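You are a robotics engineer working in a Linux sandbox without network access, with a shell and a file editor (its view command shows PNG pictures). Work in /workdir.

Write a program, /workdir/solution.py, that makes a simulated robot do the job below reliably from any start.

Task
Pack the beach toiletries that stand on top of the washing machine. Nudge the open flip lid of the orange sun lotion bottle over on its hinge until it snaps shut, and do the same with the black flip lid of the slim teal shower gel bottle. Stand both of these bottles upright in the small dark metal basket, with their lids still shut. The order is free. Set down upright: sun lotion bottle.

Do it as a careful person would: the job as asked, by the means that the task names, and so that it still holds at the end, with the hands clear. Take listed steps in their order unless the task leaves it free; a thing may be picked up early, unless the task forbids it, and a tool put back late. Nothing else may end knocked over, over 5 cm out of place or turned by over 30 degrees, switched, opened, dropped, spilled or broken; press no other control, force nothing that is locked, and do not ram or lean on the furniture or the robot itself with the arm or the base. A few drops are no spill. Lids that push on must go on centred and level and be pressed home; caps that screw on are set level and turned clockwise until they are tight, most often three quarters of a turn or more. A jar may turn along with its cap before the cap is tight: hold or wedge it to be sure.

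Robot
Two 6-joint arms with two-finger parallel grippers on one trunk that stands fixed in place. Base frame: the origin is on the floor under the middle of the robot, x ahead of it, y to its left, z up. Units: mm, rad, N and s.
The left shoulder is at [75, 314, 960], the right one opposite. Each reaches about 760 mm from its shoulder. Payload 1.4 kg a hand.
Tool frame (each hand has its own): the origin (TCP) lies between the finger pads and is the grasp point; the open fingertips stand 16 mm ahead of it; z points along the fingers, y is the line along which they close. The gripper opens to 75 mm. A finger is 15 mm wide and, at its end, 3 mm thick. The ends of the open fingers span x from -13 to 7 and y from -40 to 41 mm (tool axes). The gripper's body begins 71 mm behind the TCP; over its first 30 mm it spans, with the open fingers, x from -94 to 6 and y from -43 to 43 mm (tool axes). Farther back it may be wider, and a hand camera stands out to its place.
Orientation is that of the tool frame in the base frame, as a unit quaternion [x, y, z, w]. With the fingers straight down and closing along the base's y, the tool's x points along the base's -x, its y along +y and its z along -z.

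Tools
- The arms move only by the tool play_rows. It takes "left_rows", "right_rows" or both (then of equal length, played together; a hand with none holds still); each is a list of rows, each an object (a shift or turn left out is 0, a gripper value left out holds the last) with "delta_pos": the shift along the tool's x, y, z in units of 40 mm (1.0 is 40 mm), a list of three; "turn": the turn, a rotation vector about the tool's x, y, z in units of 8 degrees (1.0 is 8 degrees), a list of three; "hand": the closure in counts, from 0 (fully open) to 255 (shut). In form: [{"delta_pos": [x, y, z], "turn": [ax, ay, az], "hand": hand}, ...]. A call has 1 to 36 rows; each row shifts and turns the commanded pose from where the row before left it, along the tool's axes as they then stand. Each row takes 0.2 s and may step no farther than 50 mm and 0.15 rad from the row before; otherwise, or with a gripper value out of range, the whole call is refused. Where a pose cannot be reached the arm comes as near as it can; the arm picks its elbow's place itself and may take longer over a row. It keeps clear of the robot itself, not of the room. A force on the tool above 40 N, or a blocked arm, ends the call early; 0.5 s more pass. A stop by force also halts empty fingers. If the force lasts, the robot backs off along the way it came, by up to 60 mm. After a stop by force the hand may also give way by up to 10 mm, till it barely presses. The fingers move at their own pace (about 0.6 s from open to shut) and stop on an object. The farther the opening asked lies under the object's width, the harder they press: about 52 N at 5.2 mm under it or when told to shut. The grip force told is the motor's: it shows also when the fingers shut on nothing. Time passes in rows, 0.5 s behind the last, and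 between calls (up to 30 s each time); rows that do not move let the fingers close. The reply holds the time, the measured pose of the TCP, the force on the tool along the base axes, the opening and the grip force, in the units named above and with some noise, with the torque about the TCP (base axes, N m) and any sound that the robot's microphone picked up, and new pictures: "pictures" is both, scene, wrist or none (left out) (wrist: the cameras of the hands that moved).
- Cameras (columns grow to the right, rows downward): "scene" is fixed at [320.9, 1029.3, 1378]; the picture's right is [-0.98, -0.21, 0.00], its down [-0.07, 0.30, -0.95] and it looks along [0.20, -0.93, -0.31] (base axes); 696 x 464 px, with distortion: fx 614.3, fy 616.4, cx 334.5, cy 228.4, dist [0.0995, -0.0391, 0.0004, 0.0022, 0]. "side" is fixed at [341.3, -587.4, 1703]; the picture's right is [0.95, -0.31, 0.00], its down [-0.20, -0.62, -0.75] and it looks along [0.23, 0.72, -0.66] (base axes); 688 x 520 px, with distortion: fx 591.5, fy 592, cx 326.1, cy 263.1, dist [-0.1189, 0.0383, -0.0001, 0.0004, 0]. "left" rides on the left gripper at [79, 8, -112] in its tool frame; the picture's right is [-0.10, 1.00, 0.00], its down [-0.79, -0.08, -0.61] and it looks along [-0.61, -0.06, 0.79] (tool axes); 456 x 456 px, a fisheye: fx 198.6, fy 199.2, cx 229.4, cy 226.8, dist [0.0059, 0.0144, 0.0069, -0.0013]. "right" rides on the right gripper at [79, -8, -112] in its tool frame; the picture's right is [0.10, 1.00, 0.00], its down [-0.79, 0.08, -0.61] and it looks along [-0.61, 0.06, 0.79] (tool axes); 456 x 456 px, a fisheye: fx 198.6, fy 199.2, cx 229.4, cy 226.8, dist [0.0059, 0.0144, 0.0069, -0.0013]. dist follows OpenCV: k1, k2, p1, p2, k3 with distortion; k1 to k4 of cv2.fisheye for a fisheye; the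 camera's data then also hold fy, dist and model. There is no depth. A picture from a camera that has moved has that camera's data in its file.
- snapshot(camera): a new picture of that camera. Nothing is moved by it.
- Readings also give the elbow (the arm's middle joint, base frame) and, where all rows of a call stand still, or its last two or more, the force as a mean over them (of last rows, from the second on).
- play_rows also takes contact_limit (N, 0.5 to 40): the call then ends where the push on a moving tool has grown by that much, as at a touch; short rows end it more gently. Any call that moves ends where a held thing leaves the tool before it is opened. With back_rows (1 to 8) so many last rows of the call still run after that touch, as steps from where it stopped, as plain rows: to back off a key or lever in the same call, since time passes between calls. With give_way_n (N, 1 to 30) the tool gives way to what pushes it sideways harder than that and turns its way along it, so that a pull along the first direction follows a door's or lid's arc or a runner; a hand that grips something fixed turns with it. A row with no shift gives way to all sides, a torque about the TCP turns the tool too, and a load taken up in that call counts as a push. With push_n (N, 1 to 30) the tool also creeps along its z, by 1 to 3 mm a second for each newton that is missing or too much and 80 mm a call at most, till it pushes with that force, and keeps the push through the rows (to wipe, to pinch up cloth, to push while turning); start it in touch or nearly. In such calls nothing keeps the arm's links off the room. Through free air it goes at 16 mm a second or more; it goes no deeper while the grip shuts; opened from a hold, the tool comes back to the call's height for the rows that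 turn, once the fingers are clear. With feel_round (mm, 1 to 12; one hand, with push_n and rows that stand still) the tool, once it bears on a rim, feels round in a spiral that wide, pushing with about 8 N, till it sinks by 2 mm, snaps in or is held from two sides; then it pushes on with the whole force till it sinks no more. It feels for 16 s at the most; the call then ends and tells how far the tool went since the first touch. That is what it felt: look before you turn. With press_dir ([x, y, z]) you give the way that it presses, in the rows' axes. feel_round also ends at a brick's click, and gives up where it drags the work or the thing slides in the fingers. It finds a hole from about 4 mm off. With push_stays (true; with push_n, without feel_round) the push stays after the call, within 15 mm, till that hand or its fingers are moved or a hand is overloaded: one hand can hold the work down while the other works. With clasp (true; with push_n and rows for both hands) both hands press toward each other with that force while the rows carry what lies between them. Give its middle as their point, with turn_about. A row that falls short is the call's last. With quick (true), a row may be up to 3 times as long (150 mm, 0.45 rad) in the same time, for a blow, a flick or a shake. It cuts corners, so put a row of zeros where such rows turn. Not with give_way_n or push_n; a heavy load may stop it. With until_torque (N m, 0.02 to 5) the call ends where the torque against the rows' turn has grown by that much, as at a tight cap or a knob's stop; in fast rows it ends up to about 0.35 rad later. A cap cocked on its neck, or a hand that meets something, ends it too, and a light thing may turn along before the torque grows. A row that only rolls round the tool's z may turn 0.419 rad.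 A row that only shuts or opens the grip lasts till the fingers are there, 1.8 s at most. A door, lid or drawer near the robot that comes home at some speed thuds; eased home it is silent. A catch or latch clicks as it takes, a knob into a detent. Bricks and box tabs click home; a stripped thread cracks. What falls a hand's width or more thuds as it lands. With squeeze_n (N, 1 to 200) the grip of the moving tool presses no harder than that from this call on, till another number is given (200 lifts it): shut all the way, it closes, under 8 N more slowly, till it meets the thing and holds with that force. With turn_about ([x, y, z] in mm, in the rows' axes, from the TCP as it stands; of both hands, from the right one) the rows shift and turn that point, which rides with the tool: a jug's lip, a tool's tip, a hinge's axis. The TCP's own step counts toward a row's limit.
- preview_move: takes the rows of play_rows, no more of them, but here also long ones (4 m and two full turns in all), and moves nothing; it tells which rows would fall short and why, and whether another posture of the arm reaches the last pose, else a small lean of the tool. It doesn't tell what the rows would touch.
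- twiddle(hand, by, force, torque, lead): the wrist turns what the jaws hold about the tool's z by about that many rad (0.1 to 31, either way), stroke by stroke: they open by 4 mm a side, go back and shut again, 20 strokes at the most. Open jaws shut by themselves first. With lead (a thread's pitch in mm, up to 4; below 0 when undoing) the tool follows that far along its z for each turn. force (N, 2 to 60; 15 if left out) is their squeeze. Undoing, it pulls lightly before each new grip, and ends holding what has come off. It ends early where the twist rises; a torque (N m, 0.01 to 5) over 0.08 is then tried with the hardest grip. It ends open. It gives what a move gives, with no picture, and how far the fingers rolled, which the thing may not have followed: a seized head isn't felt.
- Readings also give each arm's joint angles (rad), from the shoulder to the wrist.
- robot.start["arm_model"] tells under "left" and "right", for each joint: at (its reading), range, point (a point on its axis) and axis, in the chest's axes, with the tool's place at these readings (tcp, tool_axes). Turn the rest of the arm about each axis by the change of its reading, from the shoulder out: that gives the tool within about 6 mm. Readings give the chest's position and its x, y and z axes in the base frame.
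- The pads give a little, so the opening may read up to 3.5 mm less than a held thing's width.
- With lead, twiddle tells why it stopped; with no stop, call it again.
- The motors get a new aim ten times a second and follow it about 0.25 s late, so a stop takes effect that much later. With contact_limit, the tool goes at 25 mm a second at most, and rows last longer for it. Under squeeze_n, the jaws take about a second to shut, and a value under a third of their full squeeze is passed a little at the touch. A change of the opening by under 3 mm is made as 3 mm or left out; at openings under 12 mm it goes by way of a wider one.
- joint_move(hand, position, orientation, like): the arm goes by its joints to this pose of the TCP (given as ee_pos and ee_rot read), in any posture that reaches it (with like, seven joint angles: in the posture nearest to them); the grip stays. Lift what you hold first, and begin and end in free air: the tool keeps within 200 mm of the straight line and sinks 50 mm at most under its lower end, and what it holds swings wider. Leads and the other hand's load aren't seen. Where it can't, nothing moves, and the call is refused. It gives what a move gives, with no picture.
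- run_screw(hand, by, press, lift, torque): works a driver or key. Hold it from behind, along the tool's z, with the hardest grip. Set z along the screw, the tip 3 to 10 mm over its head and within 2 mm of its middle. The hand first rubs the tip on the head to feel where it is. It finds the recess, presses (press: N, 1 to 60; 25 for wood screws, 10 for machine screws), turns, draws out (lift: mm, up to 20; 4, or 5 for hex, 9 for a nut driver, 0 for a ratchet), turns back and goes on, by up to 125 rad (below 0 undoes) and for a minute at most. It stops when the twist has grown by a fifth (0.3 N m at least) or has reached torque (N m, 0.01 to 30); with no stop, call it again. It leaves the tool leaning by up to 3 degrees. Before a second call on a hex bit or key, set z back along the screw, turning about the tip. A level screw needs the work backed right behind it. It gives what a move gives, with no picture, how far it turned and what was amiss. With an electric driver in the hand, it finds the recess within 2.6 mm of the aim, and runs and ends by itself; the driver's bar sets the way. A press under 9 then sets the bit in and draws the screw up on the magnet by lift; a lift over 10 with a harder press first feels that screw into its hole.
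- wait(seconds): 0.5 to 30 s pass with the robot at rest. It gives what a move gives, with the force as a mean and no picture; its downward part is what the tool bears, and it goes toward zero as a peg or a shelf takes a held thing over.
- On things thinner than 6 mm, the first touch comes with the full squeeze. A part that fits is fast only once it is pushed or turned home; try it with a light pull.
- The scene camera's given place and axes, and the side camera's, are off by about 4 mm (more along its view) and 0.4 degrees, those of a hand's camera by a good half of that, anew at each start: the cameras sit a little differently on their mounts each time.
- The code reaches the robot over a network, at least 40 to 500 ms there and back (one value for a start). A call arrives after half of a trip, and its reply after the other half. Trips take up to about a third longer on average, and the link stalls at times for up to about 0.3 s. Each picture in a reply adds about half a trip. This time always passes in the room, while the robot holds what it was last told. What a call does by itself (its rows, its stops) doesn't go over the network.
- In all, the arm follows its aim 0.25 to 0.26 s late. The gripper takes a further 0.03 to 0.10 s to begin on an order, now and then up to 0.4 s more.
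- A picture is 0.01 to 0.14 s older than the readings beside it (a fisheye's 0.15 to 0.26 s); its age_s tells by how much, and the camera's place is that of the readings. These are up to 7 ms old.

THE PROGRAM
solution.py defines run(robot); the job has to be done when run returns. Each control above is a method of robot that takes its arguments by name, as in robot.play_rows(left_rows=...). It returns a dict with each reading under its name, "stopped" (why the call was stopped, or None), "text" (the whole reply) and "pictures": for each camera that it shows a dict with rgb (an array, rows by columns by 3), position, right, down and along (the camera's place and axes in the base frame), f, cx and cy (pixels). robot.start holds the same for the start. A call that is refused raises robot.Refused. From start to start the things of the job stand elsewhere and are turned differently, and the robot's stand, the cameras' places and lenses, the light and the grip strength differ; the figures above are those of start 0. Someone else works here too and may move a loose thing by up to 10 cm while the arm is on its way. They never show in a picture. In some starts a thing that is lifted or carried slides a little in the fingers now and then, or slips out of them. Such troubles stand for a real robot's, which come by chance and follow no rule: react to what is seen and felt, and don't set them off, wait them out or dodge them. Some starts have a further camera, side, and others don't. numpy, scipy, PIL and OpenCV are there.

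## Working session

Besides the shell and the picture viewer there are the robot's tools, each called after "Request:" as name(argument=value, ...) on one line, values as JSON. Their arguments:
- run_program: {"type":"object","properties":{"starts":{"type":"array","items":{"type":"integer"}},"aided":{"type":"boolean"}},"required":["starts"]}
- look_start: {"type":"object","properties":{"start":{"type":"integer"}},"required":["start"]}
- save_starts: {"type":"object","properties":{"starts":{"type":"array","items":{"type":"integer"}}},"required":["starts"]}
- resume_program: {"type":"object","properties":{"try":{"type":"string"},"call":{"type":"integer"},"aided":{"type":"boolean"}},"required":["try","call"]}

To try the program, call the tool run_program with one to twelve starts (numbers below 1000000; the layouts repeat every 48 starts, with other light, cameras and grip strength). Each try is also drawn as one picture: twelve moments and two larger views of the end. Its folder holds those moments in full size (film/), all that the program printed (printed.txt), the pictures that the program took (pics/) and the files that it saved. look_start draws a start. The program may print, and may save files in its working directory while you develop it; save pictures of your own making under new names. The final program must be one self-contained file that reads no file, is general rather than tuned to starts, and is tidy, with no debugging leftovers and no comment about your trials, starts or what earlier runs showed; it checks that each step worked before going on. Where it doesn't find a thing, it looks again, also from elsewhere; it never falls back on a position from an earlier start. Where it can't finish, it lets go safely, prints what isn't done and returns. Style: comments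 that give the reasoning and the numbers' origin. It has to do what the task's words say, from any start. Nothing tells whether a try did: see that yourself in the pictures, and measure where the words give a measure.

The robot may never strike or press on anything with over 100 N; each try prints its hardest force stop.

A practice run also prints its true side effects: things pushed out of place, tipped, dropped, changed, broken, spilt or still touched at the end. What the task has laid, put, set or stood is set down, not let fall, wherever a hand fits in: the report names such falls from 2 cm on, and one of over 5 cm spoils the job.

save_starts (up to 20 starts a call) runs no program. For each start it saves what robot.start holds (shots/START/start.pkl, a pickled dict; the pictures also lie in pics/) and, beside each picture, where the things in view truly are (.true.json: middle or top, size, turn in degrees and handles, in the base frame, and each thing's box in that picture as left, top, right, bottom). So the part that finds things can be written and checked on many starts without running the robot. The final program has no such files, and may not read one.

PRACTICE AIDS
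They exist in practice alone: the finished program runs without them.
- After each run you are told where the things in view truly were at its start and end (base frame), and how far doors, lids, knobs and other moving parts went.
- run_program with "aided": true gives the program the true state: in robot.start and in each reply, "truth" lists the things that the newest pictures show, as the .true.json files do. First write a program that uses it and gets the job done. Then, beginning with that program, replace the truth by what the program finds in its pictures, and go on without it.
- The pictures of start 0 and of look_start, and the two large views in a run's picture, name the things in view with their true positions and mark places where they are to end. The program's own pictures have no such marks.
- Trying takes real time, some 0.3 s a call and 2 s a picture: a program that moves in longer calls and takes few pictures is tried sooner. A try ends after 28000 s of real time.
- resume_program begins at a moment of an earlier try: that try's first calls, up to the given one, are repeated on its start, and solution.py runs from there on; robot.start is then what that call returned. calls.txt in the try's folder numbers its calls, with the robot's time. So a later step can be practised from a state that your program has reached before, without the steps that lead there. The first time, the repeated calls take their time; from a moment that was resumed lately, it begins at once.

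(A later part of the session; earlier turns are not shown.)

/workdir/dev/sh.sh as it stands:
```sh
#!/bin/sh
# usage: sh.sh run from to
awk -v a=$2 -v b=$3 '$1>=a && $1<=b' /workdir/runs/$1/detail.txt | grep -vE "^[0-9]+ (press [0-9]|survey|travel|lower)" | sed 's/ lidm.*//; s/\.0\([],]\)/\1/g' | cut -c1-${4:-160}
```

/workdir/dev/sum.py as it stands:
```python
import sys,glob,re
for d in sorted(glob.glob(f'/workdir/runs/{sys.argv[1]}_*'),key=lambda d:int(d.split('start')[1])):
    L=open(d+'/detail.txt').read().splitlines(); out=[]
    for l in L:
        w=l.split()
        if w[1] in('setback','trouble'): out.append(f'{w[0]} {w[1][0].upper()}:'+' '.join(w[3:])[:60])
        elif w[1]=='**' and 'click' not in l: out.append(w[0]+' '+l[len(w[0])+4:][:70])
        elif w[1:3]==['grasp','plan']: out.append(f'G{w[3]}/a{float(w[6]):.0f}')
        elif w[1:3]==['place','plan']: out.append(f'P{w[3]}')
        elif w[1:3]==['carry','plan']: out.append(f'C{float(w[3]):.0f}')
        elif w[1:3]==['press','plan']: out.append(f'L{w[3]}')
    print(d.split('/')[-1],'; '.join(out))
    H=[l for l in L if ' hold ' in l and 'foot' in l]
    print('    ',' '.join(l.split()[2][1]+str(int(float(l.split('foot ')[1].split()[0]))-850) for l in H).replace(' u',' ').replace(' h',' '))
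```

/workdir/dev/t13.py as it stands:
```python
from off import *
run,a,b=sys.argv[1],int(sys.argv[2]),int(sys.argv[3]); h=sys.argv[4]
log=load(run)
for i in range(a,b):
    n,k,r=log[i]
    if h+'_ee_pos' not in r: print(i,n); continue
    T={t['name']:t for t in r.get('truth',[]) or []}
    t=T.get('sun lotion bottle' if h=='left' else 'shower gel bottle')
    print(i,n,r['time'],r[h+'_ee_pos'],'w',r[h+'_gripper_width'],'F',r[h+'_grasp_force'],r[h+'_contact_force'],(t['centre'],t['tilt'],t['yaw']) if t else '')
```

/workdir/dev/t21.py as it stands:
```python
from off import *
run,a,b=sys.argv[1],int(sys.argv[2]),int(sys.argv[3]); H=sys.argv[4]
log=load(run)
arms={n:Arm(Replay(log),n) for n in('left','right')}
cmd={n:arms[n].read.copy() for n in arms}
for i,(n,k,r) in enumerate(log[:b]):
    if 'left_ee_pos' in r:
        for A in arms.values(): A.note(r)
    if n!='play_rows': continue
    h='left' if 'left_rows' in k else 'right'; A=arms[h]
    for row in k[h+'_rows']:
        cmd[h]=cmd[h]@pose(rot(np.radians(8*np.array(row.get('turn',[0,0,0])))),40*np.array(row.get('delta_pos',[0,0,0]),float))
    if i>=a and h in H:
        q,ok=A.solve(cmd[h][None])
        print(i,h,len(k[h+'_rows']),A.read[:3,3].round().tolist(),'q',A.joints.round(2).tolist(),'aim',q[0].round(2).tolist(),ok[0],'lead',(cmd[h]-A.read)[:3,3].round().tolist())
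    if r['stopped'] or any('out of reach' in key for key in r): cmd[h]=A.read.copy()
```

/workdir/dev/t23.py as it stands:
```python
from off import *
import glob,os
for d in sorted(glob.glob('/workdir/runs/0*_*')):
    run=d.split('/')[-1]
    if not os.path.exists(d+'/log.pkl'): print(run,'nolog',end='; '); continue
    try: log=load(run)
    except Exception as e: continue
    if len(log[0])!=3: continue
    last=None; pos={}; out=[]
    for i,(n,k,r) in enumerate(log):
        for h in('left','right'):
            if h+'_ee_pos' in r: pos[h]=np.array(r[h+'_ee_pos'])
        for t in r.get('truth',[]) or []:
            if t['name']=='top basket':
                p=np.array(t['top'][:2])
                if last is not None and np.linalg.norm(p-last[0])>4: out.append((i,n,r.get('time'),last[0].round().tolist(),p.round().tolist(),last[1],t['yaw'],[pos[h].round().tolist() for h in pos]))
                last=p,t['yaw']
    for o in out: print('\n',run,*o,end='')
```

Request:
run_program(starts=[8,18,1,10,11,12], aided=true)

```text
start 8: the program ran to its end; ended at 619 s after 417 calls; force stops 0; side effects: none; picture: runs/025_start8/film.png
truly, at the start (base frame, mm): orange sun lotion bottle flip lid middle [669.0, 246.0, 1016.0], turned to 80.0 degrees (shut 0.0, open 150.0); teal shower gel bottle flip lid middle [713.0, -167.0, 1036.0], turned to 80.0 degrees (shut 0.0, open 150.0); sun lotion bottle middle [674.0, 232.0, 926.0], turned 21.0 degrees; top basket top [590.0, 16.0, 854.0], turned 97.0 degrees; shower gel bottle middle [700.0, -161.0, 936.0], turned -116.0 degrees; washing machine start button middle [494.0, -275.0, 760.0], slid to -0.0 (shut 0.0, open 2.0); washing machine power button middle [494.0, -170.0, 760.0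], slid to -0.0 (shut 0.0, open 2.0); tumble dryer water tank middle [548.0, -462.0, 768.0], slid to 0.0 (shut 0.0, open 200.0); washing machine soap drawer middle [577.0, 166.0, 770.0], slid to 0.0 (shut 0.0, open 200.0); washing machine program dial middle [486.0, -15.0, 776.0], turned to 0.0 degrees (shut 0.0, open 315.0); wire basket middle [590.0, 16.0, 902.0], turned 97.0 degrees; tumble dryer program dial middle [466.0, -645.0, 776.0], turned to 0.0 degrees (shut 0.0, open 315.0); laundry liquid bottle middle [780.0, 150.0, 950.0], turned -90.0 degrees; laundry liquid bottle cap middle [780.0, 150.0, 1043.0], turned -90.0 degrees
truly, at the end (base frame, mm): orange sun lotion bottle flip lid middle [558.0, 49.0, 1010.0], turned to -0.0 degrees (shut 0.0, open 150.0); teal shower gel bottle flip lid middle [553.0, -21.0, 1030.0], turned to -0.0 degrees (shut 0.0, open 150.0); sun lotion bottle middle [558.0, 50.0, 930.0], turned -7.0 degrees; top basket top [590.0, 16.0, 854.0], turned 97.0 degrees; shower gel bottle middle [553.0, -21.0, 940.0], turned -147.0 degrees; washing machine start button middle [494.0, -275.0, 760.0], slid to -0.0 (shut 0.0, open 2.0); washing machine power button middle [494.0, -170.0, 760.0], slid to -0.0 (shut 0.0, open 2.0); laundry liquid bottle cap middle [780.0, 150.0, 1043.0], turned -90.0 degrees; wire basket middle [590.0, 16.0, 902.0], turned 97.0 degrees; washing machine program dial middle [486.0, -15.0, 776.0], turned to 0.0 degrees (shut 0.0, open 315.0); tumble dryer water tank middle [548.0, -462.0, 768.0], slid to 0.0 (shut 0.0, open 200.0); washing machine soap drawer middle [577.0, 166.0, 770.0], slid to 0.0 (shut 0.0, open 200.0)
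truly, parts that move: orange sun lotion bottle flip lid turns from 0 (shut) to 150 (open) degrees: 80 at the start, -0 to 80 on the way, -0 at the end; teal shower gel bottle flip lid turns from 0 (shut) to 150 (open) degrees: 80 at the start, -0 to 80 on the way, -0 at the end; washing machine start button slides from 0 (shut) to 2 (open) mm: -0 at the start, -0 to -0 on the way, -0 at the end; washing machine power button slides from 0 (shut) to 2 (open) mm: -0 at the start, -0 to -0 on the way, -0 at the end; tumble dryer water tank slides from 0 (shut) to 200 (open) mm: 0 at the start, 0 to 0 on the way, 0 at the end; washing machine soap drawer slides from 0 (shut) to 200 (open) mm: 0 at the start, 0 to 0 on the way, 0 at the end; washing machine program dial turns from 0 (shut) to 315 (open) degrees: 0 at the start, 0 to 0 on the way, 0 at the end; tumble dryer program dial turns from 0 (shut) to 315 (open) degrees: 0 at the start, 0 to 0 on the way, 0 at the end
Setback: the left arm was stopped in row 10 (left hand): the arm was blocked.
Setback: the shower gel bottle has slipped out of the hand.
Done: both bottles stand shut in the basket.

start 18: the program ran to its end; ended at 401 s after 350 calls; force stops 0; side effects: none; picture: runs/025_start18/film.png
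truly, at the start (base frame, mm): orange sun lotion bottle flip lid middle [568.0, 315.0, 1016.0], turned to 80.0 degrees (shut 0.0, open 150.0); teal shower gel bottle flip lid middle [726.0, -127.0, 1036.0], turned to 80.0 degrees (shut 0.0, open 150.0); sun lotion bottle middle [582.0, 310.0, 926.0], turned 70.0 degrees; top basket top [626.0, 157.0, 854.0], turned -94.0 degrees; shower gel bottle middle [722.0, -113.0, 936.0], turned -163.0 degrees; washing machine start button middle [544.0, -175.0, 760.0], slid to -0.0 (shut 0.0, open 2.0); tumble dryer water tank middle [598.0, -362.0, 768.0], slid to 0.0 (shut 0.0, open 200.0); tumble dryer program dial middle [516.0, -545.0, 776.0], turned to 0.0 degrees (shut 0.0, open 315.0); washing machine power button middle [544.0, -70.0, 760.0], slid to -0.0 (shut 0.0, open 2.0); washing machine program dial middle [536.0, 85.0, 776.0], turned to 0.0 degrees (shut 0.0, open 315.0); tumble dryer power button middle [524.0, -700.0, 760.0], slid to -0.0 (shut 0.0, open 2.0)
truly, at the end (base frame, mm): orange sun lotion bottle flip lid middle [665.0, 192.0, 1010.0], turned to -0.0 degrees (shut 0.0, open 150.0); teal shower gel bottle flip lid middle [646.0, 133.0, 1030.0], turned to -0.0 degrees (shut 0.0, open 150.0); sun lotion bottle middle [665.0, 192.0, 930.0], turned -14.0 degrees; top basket top [626.0, 157.0, 854.0], turned -94.0 degrees; shower gel bottle middle [646.0, 133.0, 940.0], turned -136.0 degrees; wire basket middle [626.0, 157.0, 902.0], turned -94.0 degrees; washing machine start button middle [544.0, -175.0, 760.0], slid to -0.0 (shut 0.0, open 2.0); washing machine program dial middle [536.0, 85.0, 776.0], turned to 0.0 degrees (shut 0.0, open 315.0); tumble dryer water tank middle [598.0,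 -362.0, 768.0], slid to 0.0 (shut 0.0, open 200.0); washing machine soap drawer middle [627.0, 266.0, 770.0], slid to 0.0 (shut 0.0, open 200.0); washing machine power button middle [544.0, -70.0, 760.0], slid to -0.0 (shut 0.0, open 2.0); laundry liquid bottle cap middle [830.0, 250.0, 1043.0], turned -90.0 degrees
truly, parts that move: orange sun lotion bottle flip lid turns from 0 (shut) to 150 (open) degrees: 80 at the start, -0 to 80 on the way, -0 at the end; teal shower gel bottle flip lid turns from 0 (shut) to 150 (open) degrees: 80 at the start, -0 to 80 on the way, -0 at the end; washing machine start button slides from 0 (shut) to 2 (open) mm: -0 at the start, -0 to -0 on the way, -0 at the end; tumble dryer water tank slides from 0 (shut) to 200 (open) mm: 0 at the start, 0 to 0 on the way, 0 at the end; tumble dryer program dial turns from 0 (shut) to 315 (open) degrees: 0 at the start, 0 to 0 on the way, 0 at the end; washing machine power button slides from 0 (shut) to 2 (open) mm: -0 at the start, -0 to -0 on the way, -0 at the end; washing machine program dial turns from 0 (shut) to 315 (open) degrees: 0 at the start, 0 to 0 on the way, 0 at the end; tumble dryer power button slides from 0 (shut) to 2 (open) mm: -0 at the start, -0 to -0 on the way, -0 at the end
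Setback: the right arm cannot reach that far.
Done: both bottles stand shut in the basket.

start 1: the program ran to its end; ended at 394 s after 368 calls; force stops 0; side effects: none; picture: runs/025_start1/film.png
truly, at the start (base frame, mm): orange sun lotion bottle flip lid middle [507.0, 200.0, 1016.0], turned to 80.0 degrees (shut 0.0, open 150.0); teal shower gel bottle flip lid middle [627.0, -284.0, 1036.0], turned to 80.0 degrees (shut 0.0, open 150.0); sun lotion bottle middle [521.0, 198.0, 926.0], turned 82.0 degrees; top basket top [603.0, -1.0, 854.0], turned 171.0 degrees; shower gel bottle middle [613.0, -286.0, 936.0], turned -81.0 degrees; washing machine start button middle [494.0, -275.0, 760.0], slid to -0.0 (shut 0.0, open 2.0); washing machine power button middle [494.0, -170.0, 760.0], slid to -0.0 (shut 0.0, open 2.0); tumble dryer water tank middle [548.0, -462.0, 768.0], slid to 0.0 (shut 0.0, open 200.0); washing machine soap drawer middle [577.0, 166.0, 770.0], slid to 0.0 (shut 0.0, open 200.0); washing machine program dial middle [486.0, -15.0, 776.0], turned to 0.0 degrees (shut 0.0, open 315.0); wire basket middle [603.0, -1.0, 902.0], turned 171.0 degrees; tumble dryer program dial middle [466.0, -645.0, 776.0], turned to 0.0 degrees (shut 0.0, open 315.0); laundry liquid bottle middle [780.0, 150.0, 950.0], turned -90.0 degrees; laundry liquid bottle cap middle [780.0, 150.0, 1043.0], turned -90.0 degrees
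truly, at the end (base frame, mm): orange sun lotion bottle flip lid middle [597.0, 34.0, 1010.0], turned to -0.0 degrees (shut 0.0, open 150.0); teal shower gel bottle flip lid middle [609.0, -73.0, 1030.0], turned to -0.0 degrees (shut 0.0, open 150.0); sun lotion bottle middle [597.0, 34.0, 930.0], turned -175.0 degrees; top basket top [595.0, -30.0, 854.0], turned 177.0 degrees; shower gel bottle middle [609.0, -72.0, 940.0], turned 20.0 degrees; washing machine start button middle [494.0, -275.0, 760.0], slid to -0.0 (shut 0.0, open 2.0); washing machine power button middle [494.0, -170.0, 760.0], slid to -0.0 (shut 0.0, open 2.0); wire basket middle [595.0, -30.0, 902.0], turned 177.0 degrees; laundry liquid bottle cap middle [780.0, 150.0, 1043.0], turned -90.0 degrees; washing machine soap drawer middle [577.0, 166.0, 770.0], slid to 0.0 (shut 0.0, open 200.0); washing machine program dial middle [486.0, -15.0, 776.0], turned to 0.0 degrees (shut 0.0, open 315.0); tumble dryer water tank middle [548.0, -462.0, 768.0], slid to 0.0 (shut 0.0, open 200.0); laundry liquid bottle middle [780.0, 150.0, 950.0], turned -90.0 degrees
truly, parts that move: orange sun lotion bottle flip lid turns from 0 (shut) to 150 (open) degrees: 80 at the start, -0 to 80 on the way, -0 at the end; teal shower gel bottle flip lid turns from 0 (shut) to 150 (open) degrees: 80 at the start, -0 to 80 on the way, -0 at the end; washing machine start button slides from 0 (shut) to 2 (open) mm: -0 at the start, -0 to -0 on the way, -0 at the end; washing machine power button slides from 0 (shut) to 2 (open) mm: -0 at the start, -0 to -0 on the way, -0 at the end; tumble dryer water tank slides from 0 (shut) to 200 (open) mm: 0 at the start, 0 to 0 on the way, 0 at the end; washing machine soap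 drawer slides from 0 (shut) to 200 (open) mm: 0 at the start, 0 to 0 on the way, 0 at the end; washing machine program dial turns from 0 (shut) to 315 (open) degrees: 0 at the start, 0 to 0 on the way, 0 at the end; tumble dryer program dial turns from 0 (shut) to 315 (open) degrees: 0 at the start, 0 to 0 on the way, 0 at the end
Setback: the sun lotion bottle has come down on something.
Done: both bottles stand shut in the basket.

start 10: the program ran to its end; ended at 373 s after 344 calls; force stops 0; side effects: none; picture: runs/025_start10/film.png
truly, at the start (base frame, mm): orange sun lotion bottle flip lid middle [564.0, 314.0, 1016.0], turned to 80.0 degrees (shut 0.0, open 150.0); teal shower gel bottle flip lid middle [605.0, -71.0, 1036.0], turned to 80.0 degrees (shut 0.0, open 150.0); sun lotion bottle middle [559.0, 328.0, 926.0], turned -161.0 degrees; top basket top [594.0, 137.0, 854.0], turned -86.0 degrees; shower gel bottle middle [596.0, -82.0, 936.0], turned -41.0 degrees; washing machine start button middle [494.0, -175.0, 760.0], slid to -0.0 (shut 0.0, open 2.0); tumble dryer water tank middle [548.0, -362.0, 768.0], slid to 0.0 (shut 0.0, open 200.0); tumble dryer program dial middle [466.0, -545.0, 776.0], turned to 0.0 degrees (shut 0.0, open 315.0); washing machine power button middle [494.0, -70.0, 760.0], slid to -0.0 (shut 0.0, open 2.0); washing machine soap drawer middle [577.0, 266.0, 770.0], slid to 0.0 (shut 0.0, open 200.0); washing machine program dial middle [486.0, 85.0, 776.0], turned to 0.0 degrees (shut 0.0, open 315.0); wire basket middle [594.0, 137.0, 902.0], turned -86.0 degrees; t-shirt middle [767.0, -504.0, 880.0], its own corners [[713.0, -349.0, 858.0], [829.0, -342.0, 855.0], [685.0, -449.0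, 856.0], [851.0, -446.0, 861.0]], 26% lying open; tumble dryer power button middle [474.0, -700.0, 760.0], slid to -0.0 (shut 0.0, open 2.0)
truly, at the end (base frame, mm): orange sun lotion bottle flip lid middle [622.0, 157.0, 1010.0], turned to -0.0 degrees (shut 0.0, open 150.0); teal shower gel bottle flip lid middle [635.0, 105.0, 1030.0], turned to -0.0 degrees (shut 0.0, open 150.0); sun lotion bottle middle [622.0, 157.0, 930.0], turned 115.0 degrees; top basket top [594.0, 137.0, 854.0], turned -86.0 degrees; shower gel bottle middle [635.0, 106.0, 940.0], turned 43.0 degrees; wire basket middle [594.0, 136.0, 902.0], turned -86.0 degrees; laundry liquid bottle cap middle [780.0, 250.0, 1043.0], turned -90.0 degrees; washing machine soap drawer middle [577.0, 266.0, 770.0], slid to 0.0 (shut 0.0, open 200.0); washing machine program dial middle [486.0, 85.0, 776.0], turned to 0.0 degrees (shut 0.0, open 315.0); washing machine start button middle [494.0, -175.0, 760.0], slid to -0.0 (shut 0.0, open 2.0); fabric conditioner bottle cap middle [780.0, 110.0, 1043.0], turned -90.0 degrees; tumble dryer water tank middle [548.0, -362.0, 768.0], slid to 0.0 (shut 0.0, open 200.0); laundry liquid bottle middle [780.0, 250.0, 950.0], turned -90.0 degrees; washing machine power button middle [494.0, -70.0, 760.0], slid to -0.0 (shut 0.0, open 2.0); fabric conditioner bottle middle [780.0, 110.0, 950.0], turned -90.0 degrees
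truly, parts that move: orange sun lotion bottle flip lid turns from 0 (shut) to 150 (open) degrees: 80 at the start, -0 to 80 on the way, -0 at the end; teal shower gel bottle flip lid turns from 0 (shut) to 150 (open) degrees: 80 at the start, -0 to 80 on the way, -0 at the end; washing machine start button slides from 0 (shut) to 2 (open) mm: -0 at the start, -0 to -0 on the way, -0 at the end; tumble dryer water tank slides from 0 (shut) to 200 (open) mm: 0 at the start, 0 to 0 on the way, 0 at the end; tumble dryer program dial turns from 0 (shut) to 315 (open) degrees: 0 at the start, 0 to 0 on the way, 0 at the end; washing machine power button slides from 0 (shut) to 2 (open) mm: -0 at the start, -0 to -0 on the way, -0 at the end; washing machine soap drawer slides from 0 (shut) to 200 (open) mm: 0 at the start, 0 to 0 on the way, 0 at the end; washing machine program dial turns from 0 (shut) to 315 (open) degrees: 0 at the start, 0 to 0 on the way, 0 at the end
Done: both bottles stand shut in the basket.

start 11: the program ran to its end; ended at 425 s after 387 calls; force stops 0; side effects: none; picture: runs/025_start11/film.png
truly, at the start (base frame, mm): orange sun lotion bottle flip lid middle [596.0, 252.0, 1016.0], turned to 80.0 degrees (shut 0.0, open 150.0); teal shower gel bottle flip lid middle [708.0, -218.0, 1036.0], turned to 80.0 degrees (shut 0.0, open 150.0); sun lotion bottle middle [600.0, 238.0, 926.0], turned 16.0 degrees; top basket top [592.0, 3.0, 854.0], turned 29.0 degrees; shower gel bottle middle [696.0, -225.0, 936.0], turned -59.0 degrees; washing machine start button middle [494.0, -225.0, 760.0], slid to -0.0 (shut 0.0, open 2.0); tumble dryer water tank middle [548.0, -412.0, 768.0], slid to 0.0 (shut 0.0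, open 200.0); washing machine soap drawer middle [577.0, 216.0, 770.0], slid to 0.0 (shut 0.0, open 200.0); washing machine power button middle [494.0, -120.0, 760.0], slid to -0.0 (shut 0.0, open 2.0); washing machine program dial middle [486.0, 35.0, 776.0], turned to 0.0 degrees (shut 0.0, open 315.0); tumble dryer program dial middle [466.0, -595.0, 776.0], turned to 0.0 degrees (shut 0.0, open 315.0); wire basket middle [592.0, 3.0, 902.0], turned 29.0 degrees; laundry liquid bottle middle [780.0, 200.0, 950.0], turned -90.0 degrees; laundry liquid bottle cap middle [780.0, 200.0, 1043.0], turned -90.0 degrees; t-shirt middle [767.0, -554.0, 880.0], its own corners [[713.0, -399.0, 858.0], [829.0, -392.0, 855.0], [685.0, -499.0, 856.0], [851.0, -496.0, 861.0]], 26% lying open
truly, at the end (base frame, mm): orange sun lotion bottle flip lid middle [582.0, 29.0, 1010.0], turned to -0.0 degrees (shut 0.0, open 150.0); teal shower gel bottle flip lid middle [608.0, -54.0, 1030.0], turned to -0.0 degrees (shut 0.0, open 150.0); sun lotion bottle middle [582.0, 30.0, 930.0], turned -32.0 degrees; top basket top [592.0, 3.0, 854.0], turned 29.0 degrees; shower gel bottle middle [607.0, -54.0, 940.0], turned 39.0 degrees; washing machine start button middle [494.0, -225.0, 760.0], slid to -0.0 (shut 0.0, open 2.0); laundry liquid bottle cap middle [780.0, 200.0, 1043.0], turned -90.0 degrees; washing machine soap drawer middle [577.0, 216.0, 770.0], slid to 0.0 (shut 0.0, open 200.0); washing machine power button middle [494.0, -120.0, 760.0], slid to -0.0 (shut 0.0, open 2.0); wire basket middle [592.0, 3.0, 902.0], turned 29.0 degrees; tumble dryer water tank middle [548.0, -412.0, 768.0], slid to 0.0 (shut 0.0, open 200.0); washing machine program dial middle [486.0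, 35.0, 776.0], turned to 0.0 degrees (shut 0.0, open 315.0); laundry liquid bottle middle [780.0, 200.0, 950.0], turned -90.0 degrees; fabric conditioner bottle cap middle [780.0, 60.0, 1043.0], turned -90.0 degrees
truly, parts that move: orange sun lotion bottle flip lid turns from 0 (shut) to 150 (open) degrees: 80 at the start, -0 to 80 on the way, -0 at the end; teal shower gel bottle flip lid turns from 0 (shut) to 150 (open) degrees: 80 at the start, -0 to 80 on the way, -0 at the end; washing machine start button slides from 0 (shut) to 2 (open) mm: -0 at the start, -0 to -0 on the way, -0 at the end; tumble dryer water tank slides from 0 (shut) to 200 (open) mm: 0 at the start, 0 to 0 on the way, 0 at the end; washing machine soap drawer slides from 0 (shut) to 200 (open) mm: 0 at the start, 0 to 0 on the way, 0 at the end; washing machine power button slides from 0 (shut) to 2 (open) mm: -0 at the start, -0 to -0 on the way, -0 at the end; washing machine program dial turns from 0 (shut) to 315 (open) degrees: 0 at the start, 0 to 0 on the way, 0 at the end; tumble dryer program dial turns from 0 (shut) to 315 (open) degrees: 0 at the start, 0 to 0 on the way, 0 at the end
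Setback: the shower gel bottle has slid in the fingers.
Done: both bottles stand shut in the basket.

start 12: the program ran to its end; ended at 395 s after 347 calls; force stops 0; side effects: none; picture: runs/025_start12/film.png
truly, at the start (base frame, mm): orange sun lotion bottle flip lid middle [561.0, 207.0, 1016.0], turned to 80.0 degrees (shut 0.0, open 150.0); teal shower gel bottle flip lid middle [645.0, -218.0, 1036.0], turned to 80.0 degrees (shut 0.0, open 150.0); sun lotion bottle middle [575.0, 204.0, 926.0], turned 79.0 degrees; top basket top [585.0, 41.0, 854.0], turned -80.0 degrees; shower gel bottle middle [631.0, -214.0, 936.0], turned -106.0 degrees; washing machine start button middle [494.0, -275.0, 760.0], slid to -0.0 (shut 0.0, open 2.0); washing machine power button middle [494.0, -170.0, 760.0], slid to -0.0 (shut 0.0, open 2.0); tumble dryer water tank middle [548.0, -462.0, 768.0], slid to 0.0 (shut 0.0, open 200.0); washing machine soap drawer middle [577.0, 166.0, 770.0], slid to 0.0 (shut 0.0, open 200.0); washing machine program dial middle [486.0, -15.0, 776.0], turned to 0.0 degrees (shut 0.0, open 315.0); wire basket middle [585.0, 41.0, 902.0], turned -80.0 degrees; tumble dryer program dial middle [466.0, -645.0, 776.0], turned to 0.0 degrees (shut 0.0, open 315.0); laundry liquid bottle middle [780.0, 150.0, 950.0], turned -90.0 degrees; laundry liquid bottle cap middle [780.0, 150.0, 1043.0], turned -90.0 degrees
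truly, at the end (base frame, mm): orange sun lotion bottle flip lid middle [631.0, 64.0, 1010.0], turned to -0.0 degrees (shut 0.0, open 150.0); teal shower gel bottle flip lid middle [533.0, 9.0, 1030.0], turned to -0.0 degrees (shut 0.0, open 150.0); sun lotion bottle middle [630.0, 63.0, 930.0], turned 143.0 degrees; top basket top [585.0, 41.0, 854.0], turned -80.0 degrees; shower gel bottle middle [533.0, 9.0, 940.0], turned -81.0 degrees; washing machine start button middle [494.0, -275.0, 760.0], slid to -0.0 (shut 0.0, open 2.0); washing machine power button middle [494.0, -170.0, 760.0], slid to -0.0 (shut 0.0, open 2.0); wire basket middle [585.0, 41.0, 902.0], turned -80.0 degrees; laundry liquid bottle cap middle [780.0, 150.0, 1043.0], turned -90.0 degrees; washing machine soap drawer middle [577.0, 166.0, 770.0], slid to 0.0 (shut 0.0, open 200.0); tumble dryer water tank middle [548.0, -462.0, 768.0], slid to 0.0 (shut 0.0, open 200.0); washing machine program dial middle [486.0, -15.0, 776.0], turned to 0.0 degrees (shut 0.0, open 315.0); laundry liquid bottle middle [780.0, 150.0, 950.0], turned -90.0 degrees
truly, parts that move: orange sun lotion bottle flip lid turns from 0 (shut) to 150 (open) degrees: 80 at the start, -0 to 80 on the way, -0 at the end; teal shower gel bottle flip lid turns from 0 (shut) to 150 (open) degrees: 80 at the start, -0 to 80 on the way, -0 at the end; washing machine start button slides from 0 (shut) to 2 (open) mm: -0 at the start, -0 to -0 on the way, -0 at the end; washing machine power button slides from 0 (shut) to 2 (open) mm: -0 at the start, -0 to -0 on the way, -0 at the end; tumble dryer water tank slides from 0 (shut) to 200 (open) mm: 0 at the start, 0 to 0 on the way, 0 at the end; washing machine soap drawer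 slides from 0 (shut) to 200 (open) mm: 0 at the start, 0 to 0 on the way, 0 at the end; washing machine program dial turns from 0 (shut) to 315 (open) degrees: 0 at the start, 0 to 0 on the way, 0 at the end; tumble dryer program dial turns from 0 (shut) to 315 (open) degrees: 0 at the start, 0 to 0 on the way, 0 at the end
Setback: the left arm was stopped in row 1 (left hand): the held thing left the tool.
Done: both bottles stand shut in the basket.
```

```bash
cd /workdir/dev; python3 sum.py 025; python3 t23.py | grep 025_ | sed 's/\.0\([],]\)/\1/g' | cut -c1-200
```

```text
025_start1 L0.96; L1.0; G0.88/a34; P0.84; C14; 202 T:the sun lotion bottle has come down on something; 234 S:the sun lotion bottle has come down on something; G1.0/a23; P1.00; C49
     u0 0 0 15 33 46 45 49 46 49 50 3 3 46 3 0 6 28 50 50 47 44 42 40 42 4
025_start8 L1.0; 45  {'stopped in row 10 (left hand)': 'the arm was blocked; the commanded; 45 S:the left arm was stopped in row 10 (left hand): the arm was ; L0.95; G1.0/a1; P1.00; C17; G0.84/a42; P1.00; C17; 292  {'stopped in row 3 (right hand)': 'the held thing left the tool; the ; 292 T:the right arm was stopped in row 3 (right hand): the held th; 299 S:the shower gel bottle has slipped out of the hand; G1.0/a0; P0.93; C35
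     u0 6 33 50 52 51 51 52 52 3 0 12 36 50 53 52 0 24 12 42 53 58 52 48 4
025_start10 L0.93; L1.0; G0.99/a9; P0.99; C28; G0.79/a4; P0.73; C12
     h0 16 38 48 54 50 57 49 51 4 0 12 33 51 51 55 55 53 4
025_start11 L0.9; L1.0; G0.82/a25; 131 T:the shower gel bottle has slid in the fingers; 159 S:the shower gel bottle has slid in the fingers; G0.72/a2; P0.81; C16; G1.0/a2; P1.00; C28
     h0 0 0 14 0 0 6 34 52 51 50 49 49 4 0 12 41 52 51 53 47 51 52 4
025_start12 L1.0; L1.0; G0.75/a57; P0.78; C23; G0.95/a32; 224  {'stopped in row 1 (left hand)': 'the held thing left the tool; the c; 224 T:the left arm was stopped in row 1 (left hand): the held thin; 240 S:the left arm was stopped in row 1 (left hand): the held thin; G0.98/a0; P1.00; C36
     h0 12 32 53 50 52 51 51 52 4 0 0 0 0 19 42 49 48 45 49 3
025_start18 L1.0; L0.96; G1.0/a12; P1.00; C19; G0.85/a1; P0.84; C16; 336 T:the right arm cannot reach that far; 343 S:the right arm cannot reach that far
     u-1 11 39 47 54 43 46 49 4 0 11 40 60 53 52 48 42 60 58 4 2 2
 025_start1 209 play_rows 230.6 [603, -1] [597, -15] 171.0 174.0 [[601, 56, 1031], [401, -259, 1134]]
 025_start1 210 play_rows 231.6 [597, -15] [596, -20] 174.0 175.0 [[600, 50, 1034], [401, -260, 1134]]
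 025_start1 211 play_rows 232.5 [596, -20] [595, -29] 175.0 176.0 [[599, 42, 1035], [401, -259, 1134]]
```

```bash
cd /workdir/dev; echo "== 1"; ./sh.sh 025_start1 80 240 150 | grep -v " watch "; python3 t21.py 025_start1 190 222 left | sed 's/\.0\([],]\)/\1/g' | cut -c1-60,100-170; python3 t13.py 025_start1 190 215 left | sed 's/\.0\([],]\)/\1/g' | grep play | cut -c1-150
```

```text
== 1
87 basket bas [603, -1, 854] sh [0.73, 0.94, 0.76, 0.29] err [-0, 0] yaw 0
92 basket bas [602, -4, 857] sh [1] err [-1, -3] yaw 0
92 grasp plan 0.88 -55.0 20 34.24
96 observe sun [518, 208, 856] sh [0.72] err [-2, 10, 6] yaw 1 lean 0.1 true tilt 0 foot 850.0 lid -0.0 dbg4
100 observe sun [516, 209, 860] sh [0.64] err [-4, 11, 10] yaw 3 lean 0.3 true tilt 0 foot 850.0 lid -0.0 dbg5
111 observe sun [517, 203, 858] sh [0.66] err [-4, 5, 8] yaw 1 lean 0.2 true tilt 0 foot 850.0 lid -0.0 dbg6
116 gripped 33.8
118 hold sun [519, 203, 856] sh [1, 0.63] err [-5, 3, 6] yaw 27 lean 1.3 true tilt 0 foot 850.0 lid -0.0 w33.8 g123 dbg7
121 hold sun [519, 209, 859] sh [0.74, 0.72] err [-4, 11, 9] yaw 9 lean 3.1 true tilt 0 foot 850.0 lid 0.0 w28.6 g119 dbg8
124 hold sun [518, 206, 859] sh [0.82, 0.78] err [-3, 4, 8] yaw 1 lean 1.5 true tilt 2 foot 850.0 lid 0.1 w26.5 g121 dbg9
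130 hold sun [530, 193, 873] sh [0.92, 0.78] err [-4, 5, 8] yaw 0 lean 0.4 true tilt 0 foot 865.0 lid 0.1 w26.5 g122 dbg10
138 hold sun [542, 184, 893] sh [0.93, 0.77] err [-4, 4, 10] yaw 1 lean 1.4 true tilt 1 foot 883.0 lid 0.1 w26.5 g121 dbg11
140 place plan 0.84 [630, 54, 981] yaw 11
140 carry plan 14.25 [622.99, 173.8, 1029.32] [630.1, 53.7, 1029.32]
148 hold sun [576, 184, 906] sh [0.91, 0.79] err [-5, 3, 10] yaw 1 lean 1.0 true tilt 0 foot 896.0 lid 0.1 w26.5 g121 dbg12
158 hold sun [609, 182, 905] sh [0.93, 0.79] err [-5, 2, 10] yaw 0 lean 1.0 true tilt 1 foot 895.0 lid 0.1 w26.5 g122 dbg13
166 hold sun [618, 152, 910] sh [0.9, 0.8] err [-5, 2, 11] yaw 1 lean 0.9 true tilt 2 foot 899.0 lid 0.0 w26.5 g122 dbg14
174 hold sun [620, 115, 907] sh [0.89, 0.81] err [-4, 1, 10] yaw 0 lean 1.2 true tilt 2 foot 896.0 lid 0.0 w26.5 g121 dbg15
181 hold sun [620, 83, 909] sh [0.91, 0.81] err [-4, 0, 9] yaw -0 lean 0.6 true tilt 1 foot 899.0 lid 0.0 w26.5 g122 dbg16
188 hold sun [622, 54, 909] sh [0.93, 0.82] err [-3, -1, 7] yaw -1 lean 0.2 true tilt 2 foot 900.0 lid 0.0 w26.5 g122 dbg17
202 hold sun [680, 102, 883] sh [0.35, 0.24] err [35, 25, 21] yaw -6 lean 24.1 true tilt 3 foot 853.0 lid 0.0 w26.5 g121 dbg18
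202 trouble plan the sun lotion bottle has come down on something
204 hold sun [680, 103, 883] sh [0.93, 0.21] err [36, 27, 21] yaw -5 lean 23.2 true tilt 3 foot 853.0 lid 0.0 w26.5 g121 dbg19
214 hold sun [584, 15, 914] sh [0.28, 0.75] err [21, 15, 4] yaw 1 lean 25.2 true tilt 21 foot 896.0 lid 0.0 w26.0 g116 dbg20
229 hold sun [625, 50, 872] sh [0.7, 0.78] err [32, 16, 17] yaw 2 lean 0.3 true tilt 3 foot 853.0 lid 0.0 w25.5 g115 dbg21
234 setback plan the sun lotion bottle has come down on something
191 left 5 [628, 53, 1023] q [0.57, 0.68, 1.22, 0.09, 2.29, 4, 0.37] True lead [5, 2, 39]
192 left 5 [628, 53, 1011] q [0.57, 0.68, 1.26, 0.04, 2.29, 3, 0.37] True lead [5, 2, 39]
193 left 4 [628, 53, 1002] q [0.57, 0.68, 1.29, 0.01, 2.29, 3, 0.37] True lead [6, 2, 39]
194 left 3 [627, 53, 995] q [0.57, 0.68, 1.32, -0.03, 2.29, 3, 0.37] True lead [7, 2, 39]
195 left 2 [628, 54, 990] q [0.57, 0.69, 1.32, -0.03, 2.29, 2, 0.37] True lead [7, 2, 39]
196 left 2 [627, 54, 984] q [0.57, 0.7, 1.34, -0.05, 2.29, 0, 0.37] True lead [8, 1, 40]
197 left 2 [628, 53, 984] q [0.57, 0.7, 1.35, -0.07, 2.29, 0, 0.37] True lead [8, 1, 35]
198 left 2 [629, 53, 984] q [0.57, 0.7, 1.35, -0.08, 2.29, 0, 0.37] True lead [7, 1, 30]
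199 left 2 [629, 52, 984] q [0.57, 0.7, 1.35, -0.09, 2.29, 0, 0.37] True lead [7, 2, 25]
200 left 2 [629, 53, 984] q [0.56, 0.7, 1.35, -0.09, 2.29, 0, 0.37] True lead [7, 1, 35]
205 left 4 [628, 53, 990] q [0.57, 0.7, 1.31, -0.01, 2.29, 00.37] True lead [7, 1, 48]
206 left 3 [628, 52, 993] q [0.57, 0.7, 1.3, 0, 2.28, 0.38] ] True lead [6, 3, 59]
207 left 3 [630, 52, 999] q [0.56, 0.69, 1.29, -0, 2.28, 0.3.37] True lead [4, 4, 66]
208 left 2 [630, 52, 1012] q [0.57, 0.68, 1.28, 0, 2.29, 0.337] True lead [2, 6, 60]
209 left 16 [601, 56, 1031] q [0.52, 0.65, 1.04, 0.57, 2.1,  0.82] True lead [4, -1, 52]
210 left 2 [600, 50, 1034] q [0.53, 0.65, 1.02, 0.58, 2.09, , 0.82] True lead [4, -7, 48]
211 left 2 [599, 42, 1035] q [0.54, 0.65, 1.03, 0.56, 2.08,  0.82] True lead [3, -6, 43]
212 left 1 [598, 39, 1029] q [0.54, 0.65, 1.05, 0.55, 2.07,  0.82] True lead [4, -5, 45]
215 left 36 [598, 28, 1009] q [0.61, 0.58, 1.4, 0.01, 2.21, , 0.43] True lead [3, 1, 54]
216 left 10 [598, 27, 1007] q [0.62, 0.58, 1.48, -0.14, 2.23.27, 0.31] True lead [4, 2, 52]
217 left 6 [600, 36, 1001] q [0.61, 0.58, 1.52, -0.21, 2.26,3, 0.31] True lead [6, 4, 47]
218 left 4 [600, 39, 998] q [0.61, 0.58, 1.54, -0.23, 2.26, , 0.31] True lead [8, 3, 40]
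219 left 3 [601, 40, 990] q [0.61, 0.59, 1.54, -0.23, 2.26, , 0.31] True lead [10, 2, 39]
220 left 3 [603, 39, 987] q [0.61, 0.6, 1.54, -0.25, 2.26, 0, 0.31] True lead [9, 1, 36]
221 left 2 [603, 38, 988] q [0.61, 0.6, 1.54, -0.25, 2.26, 0, 0.32] True lead [8, 0, 30]
191 play_rows 209.3 [628.3, 53, 1023.2] w 26.5 F 28.6 [1.3, -0.6, 0.8] ([624, 54, 969], 2, -170.0)
192 play_rows 210.9 [627.9, 53, 1011] w 26.5 F 28.5 [1.6, -1.7, 0.8] ([624, 54, 957], 2, -170.0)
193 play_rows 212.3 [627.5, 53.1, 1001.8] w 26.5 F 28.1 [1.1, -1, 0.1] ([623, 54, 948], 2, -170.0)
194 play_rows 213.4 [627.4, 52.9, 994.8] w 26.5 F 27.9 [5.9, -3.5, 1.4] ([624, 54, 941], 2, -170.0)
195 play_rows 214.4 [627.9, 53.5, 990.2] w 26.5 F 28.8 [2.7, -2.9, 0.2] ([624, 54, 936], 2, -170.0)
196 play_rows 215.3 [627, 54.2, 984.1] w 26.5 F 28.2 [-2.5, 2.1, -0.9] ([623, 54, 930], 2, -170.0)
197 play_rows 216.3 [628.3, 53.1, 983.9] w 26.5 F 28.0 [-2.2, 1.9, 1.5] ([624, 53, 931], 2, -170.0)
198 play_rows 217.3 [628.9, 52.7, 984.1] w 26.5 F 27.9 [1.2, 0, 1.5] ([626, 53, 931], 2, -170.0)
199 play_rows 218.2 [628.9, 52.2, 983.7] w 26.5 F 28.4 [-4.7, 4.2, -0.2] ([626, 52, 931], 3, -170.0)
200 play_rows 219.2 [629.4, 53.1, 984.4] w 26.5 F 28.5 [-4.6, 3.2, -0.1] ([626, 52, 931], 3, -170.0)
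205 play_rows 223.6 [627.9, 53.4, 989.8] w 26.0 F 26.4 [-4.1, 2.6, -3.7] ([622, 54, 934], 2, -170.0)
206 play_rows 224.7 [628.2, 52.4, 993.3] w 26.0 F 26.2 [-2.1, 0.7, -5] ([622, 53, 937], 2, -170.0)
207 play_rows 225.9 [630, 51.8, 999.1] w 26.0 F 26.9 [-2.6, 1.9, -4.5] ([624, 51, 942], 3, -170.0)
208 play_rows 226.8 [630.5, 51.8, 1012.5] w 26.0 F 26.2 [5.5, -3.4, -1.7] ([626, 51, 955], 4, -169.0)
209 play_rows 230.6 [601.4, 55.5, 1030.7] w 26.0 F 26.8 [0, -0.3, -4] ([586, 40, 980], 20, -166.0)
210 play_rows 231.6 [599.7, 49.7, 1033.5] w 26.0 F 26.6 [-6.8, 3.9, -5.9] ([585, 37, 984], 20, -167.0)
211 play_rows 232.5 [598.8, 41.5, 1035] w 26.0 F 27.1 [3.1, -2, 0.9] ([584, 28, 985], 21, -168.0)
212 play_rows 233.3 [598.1, 38.8, 1029] w 26.0 F 26.2 [3.4, -1.3, 1.3] ([583, 25, 979], 21, -169.0)
```

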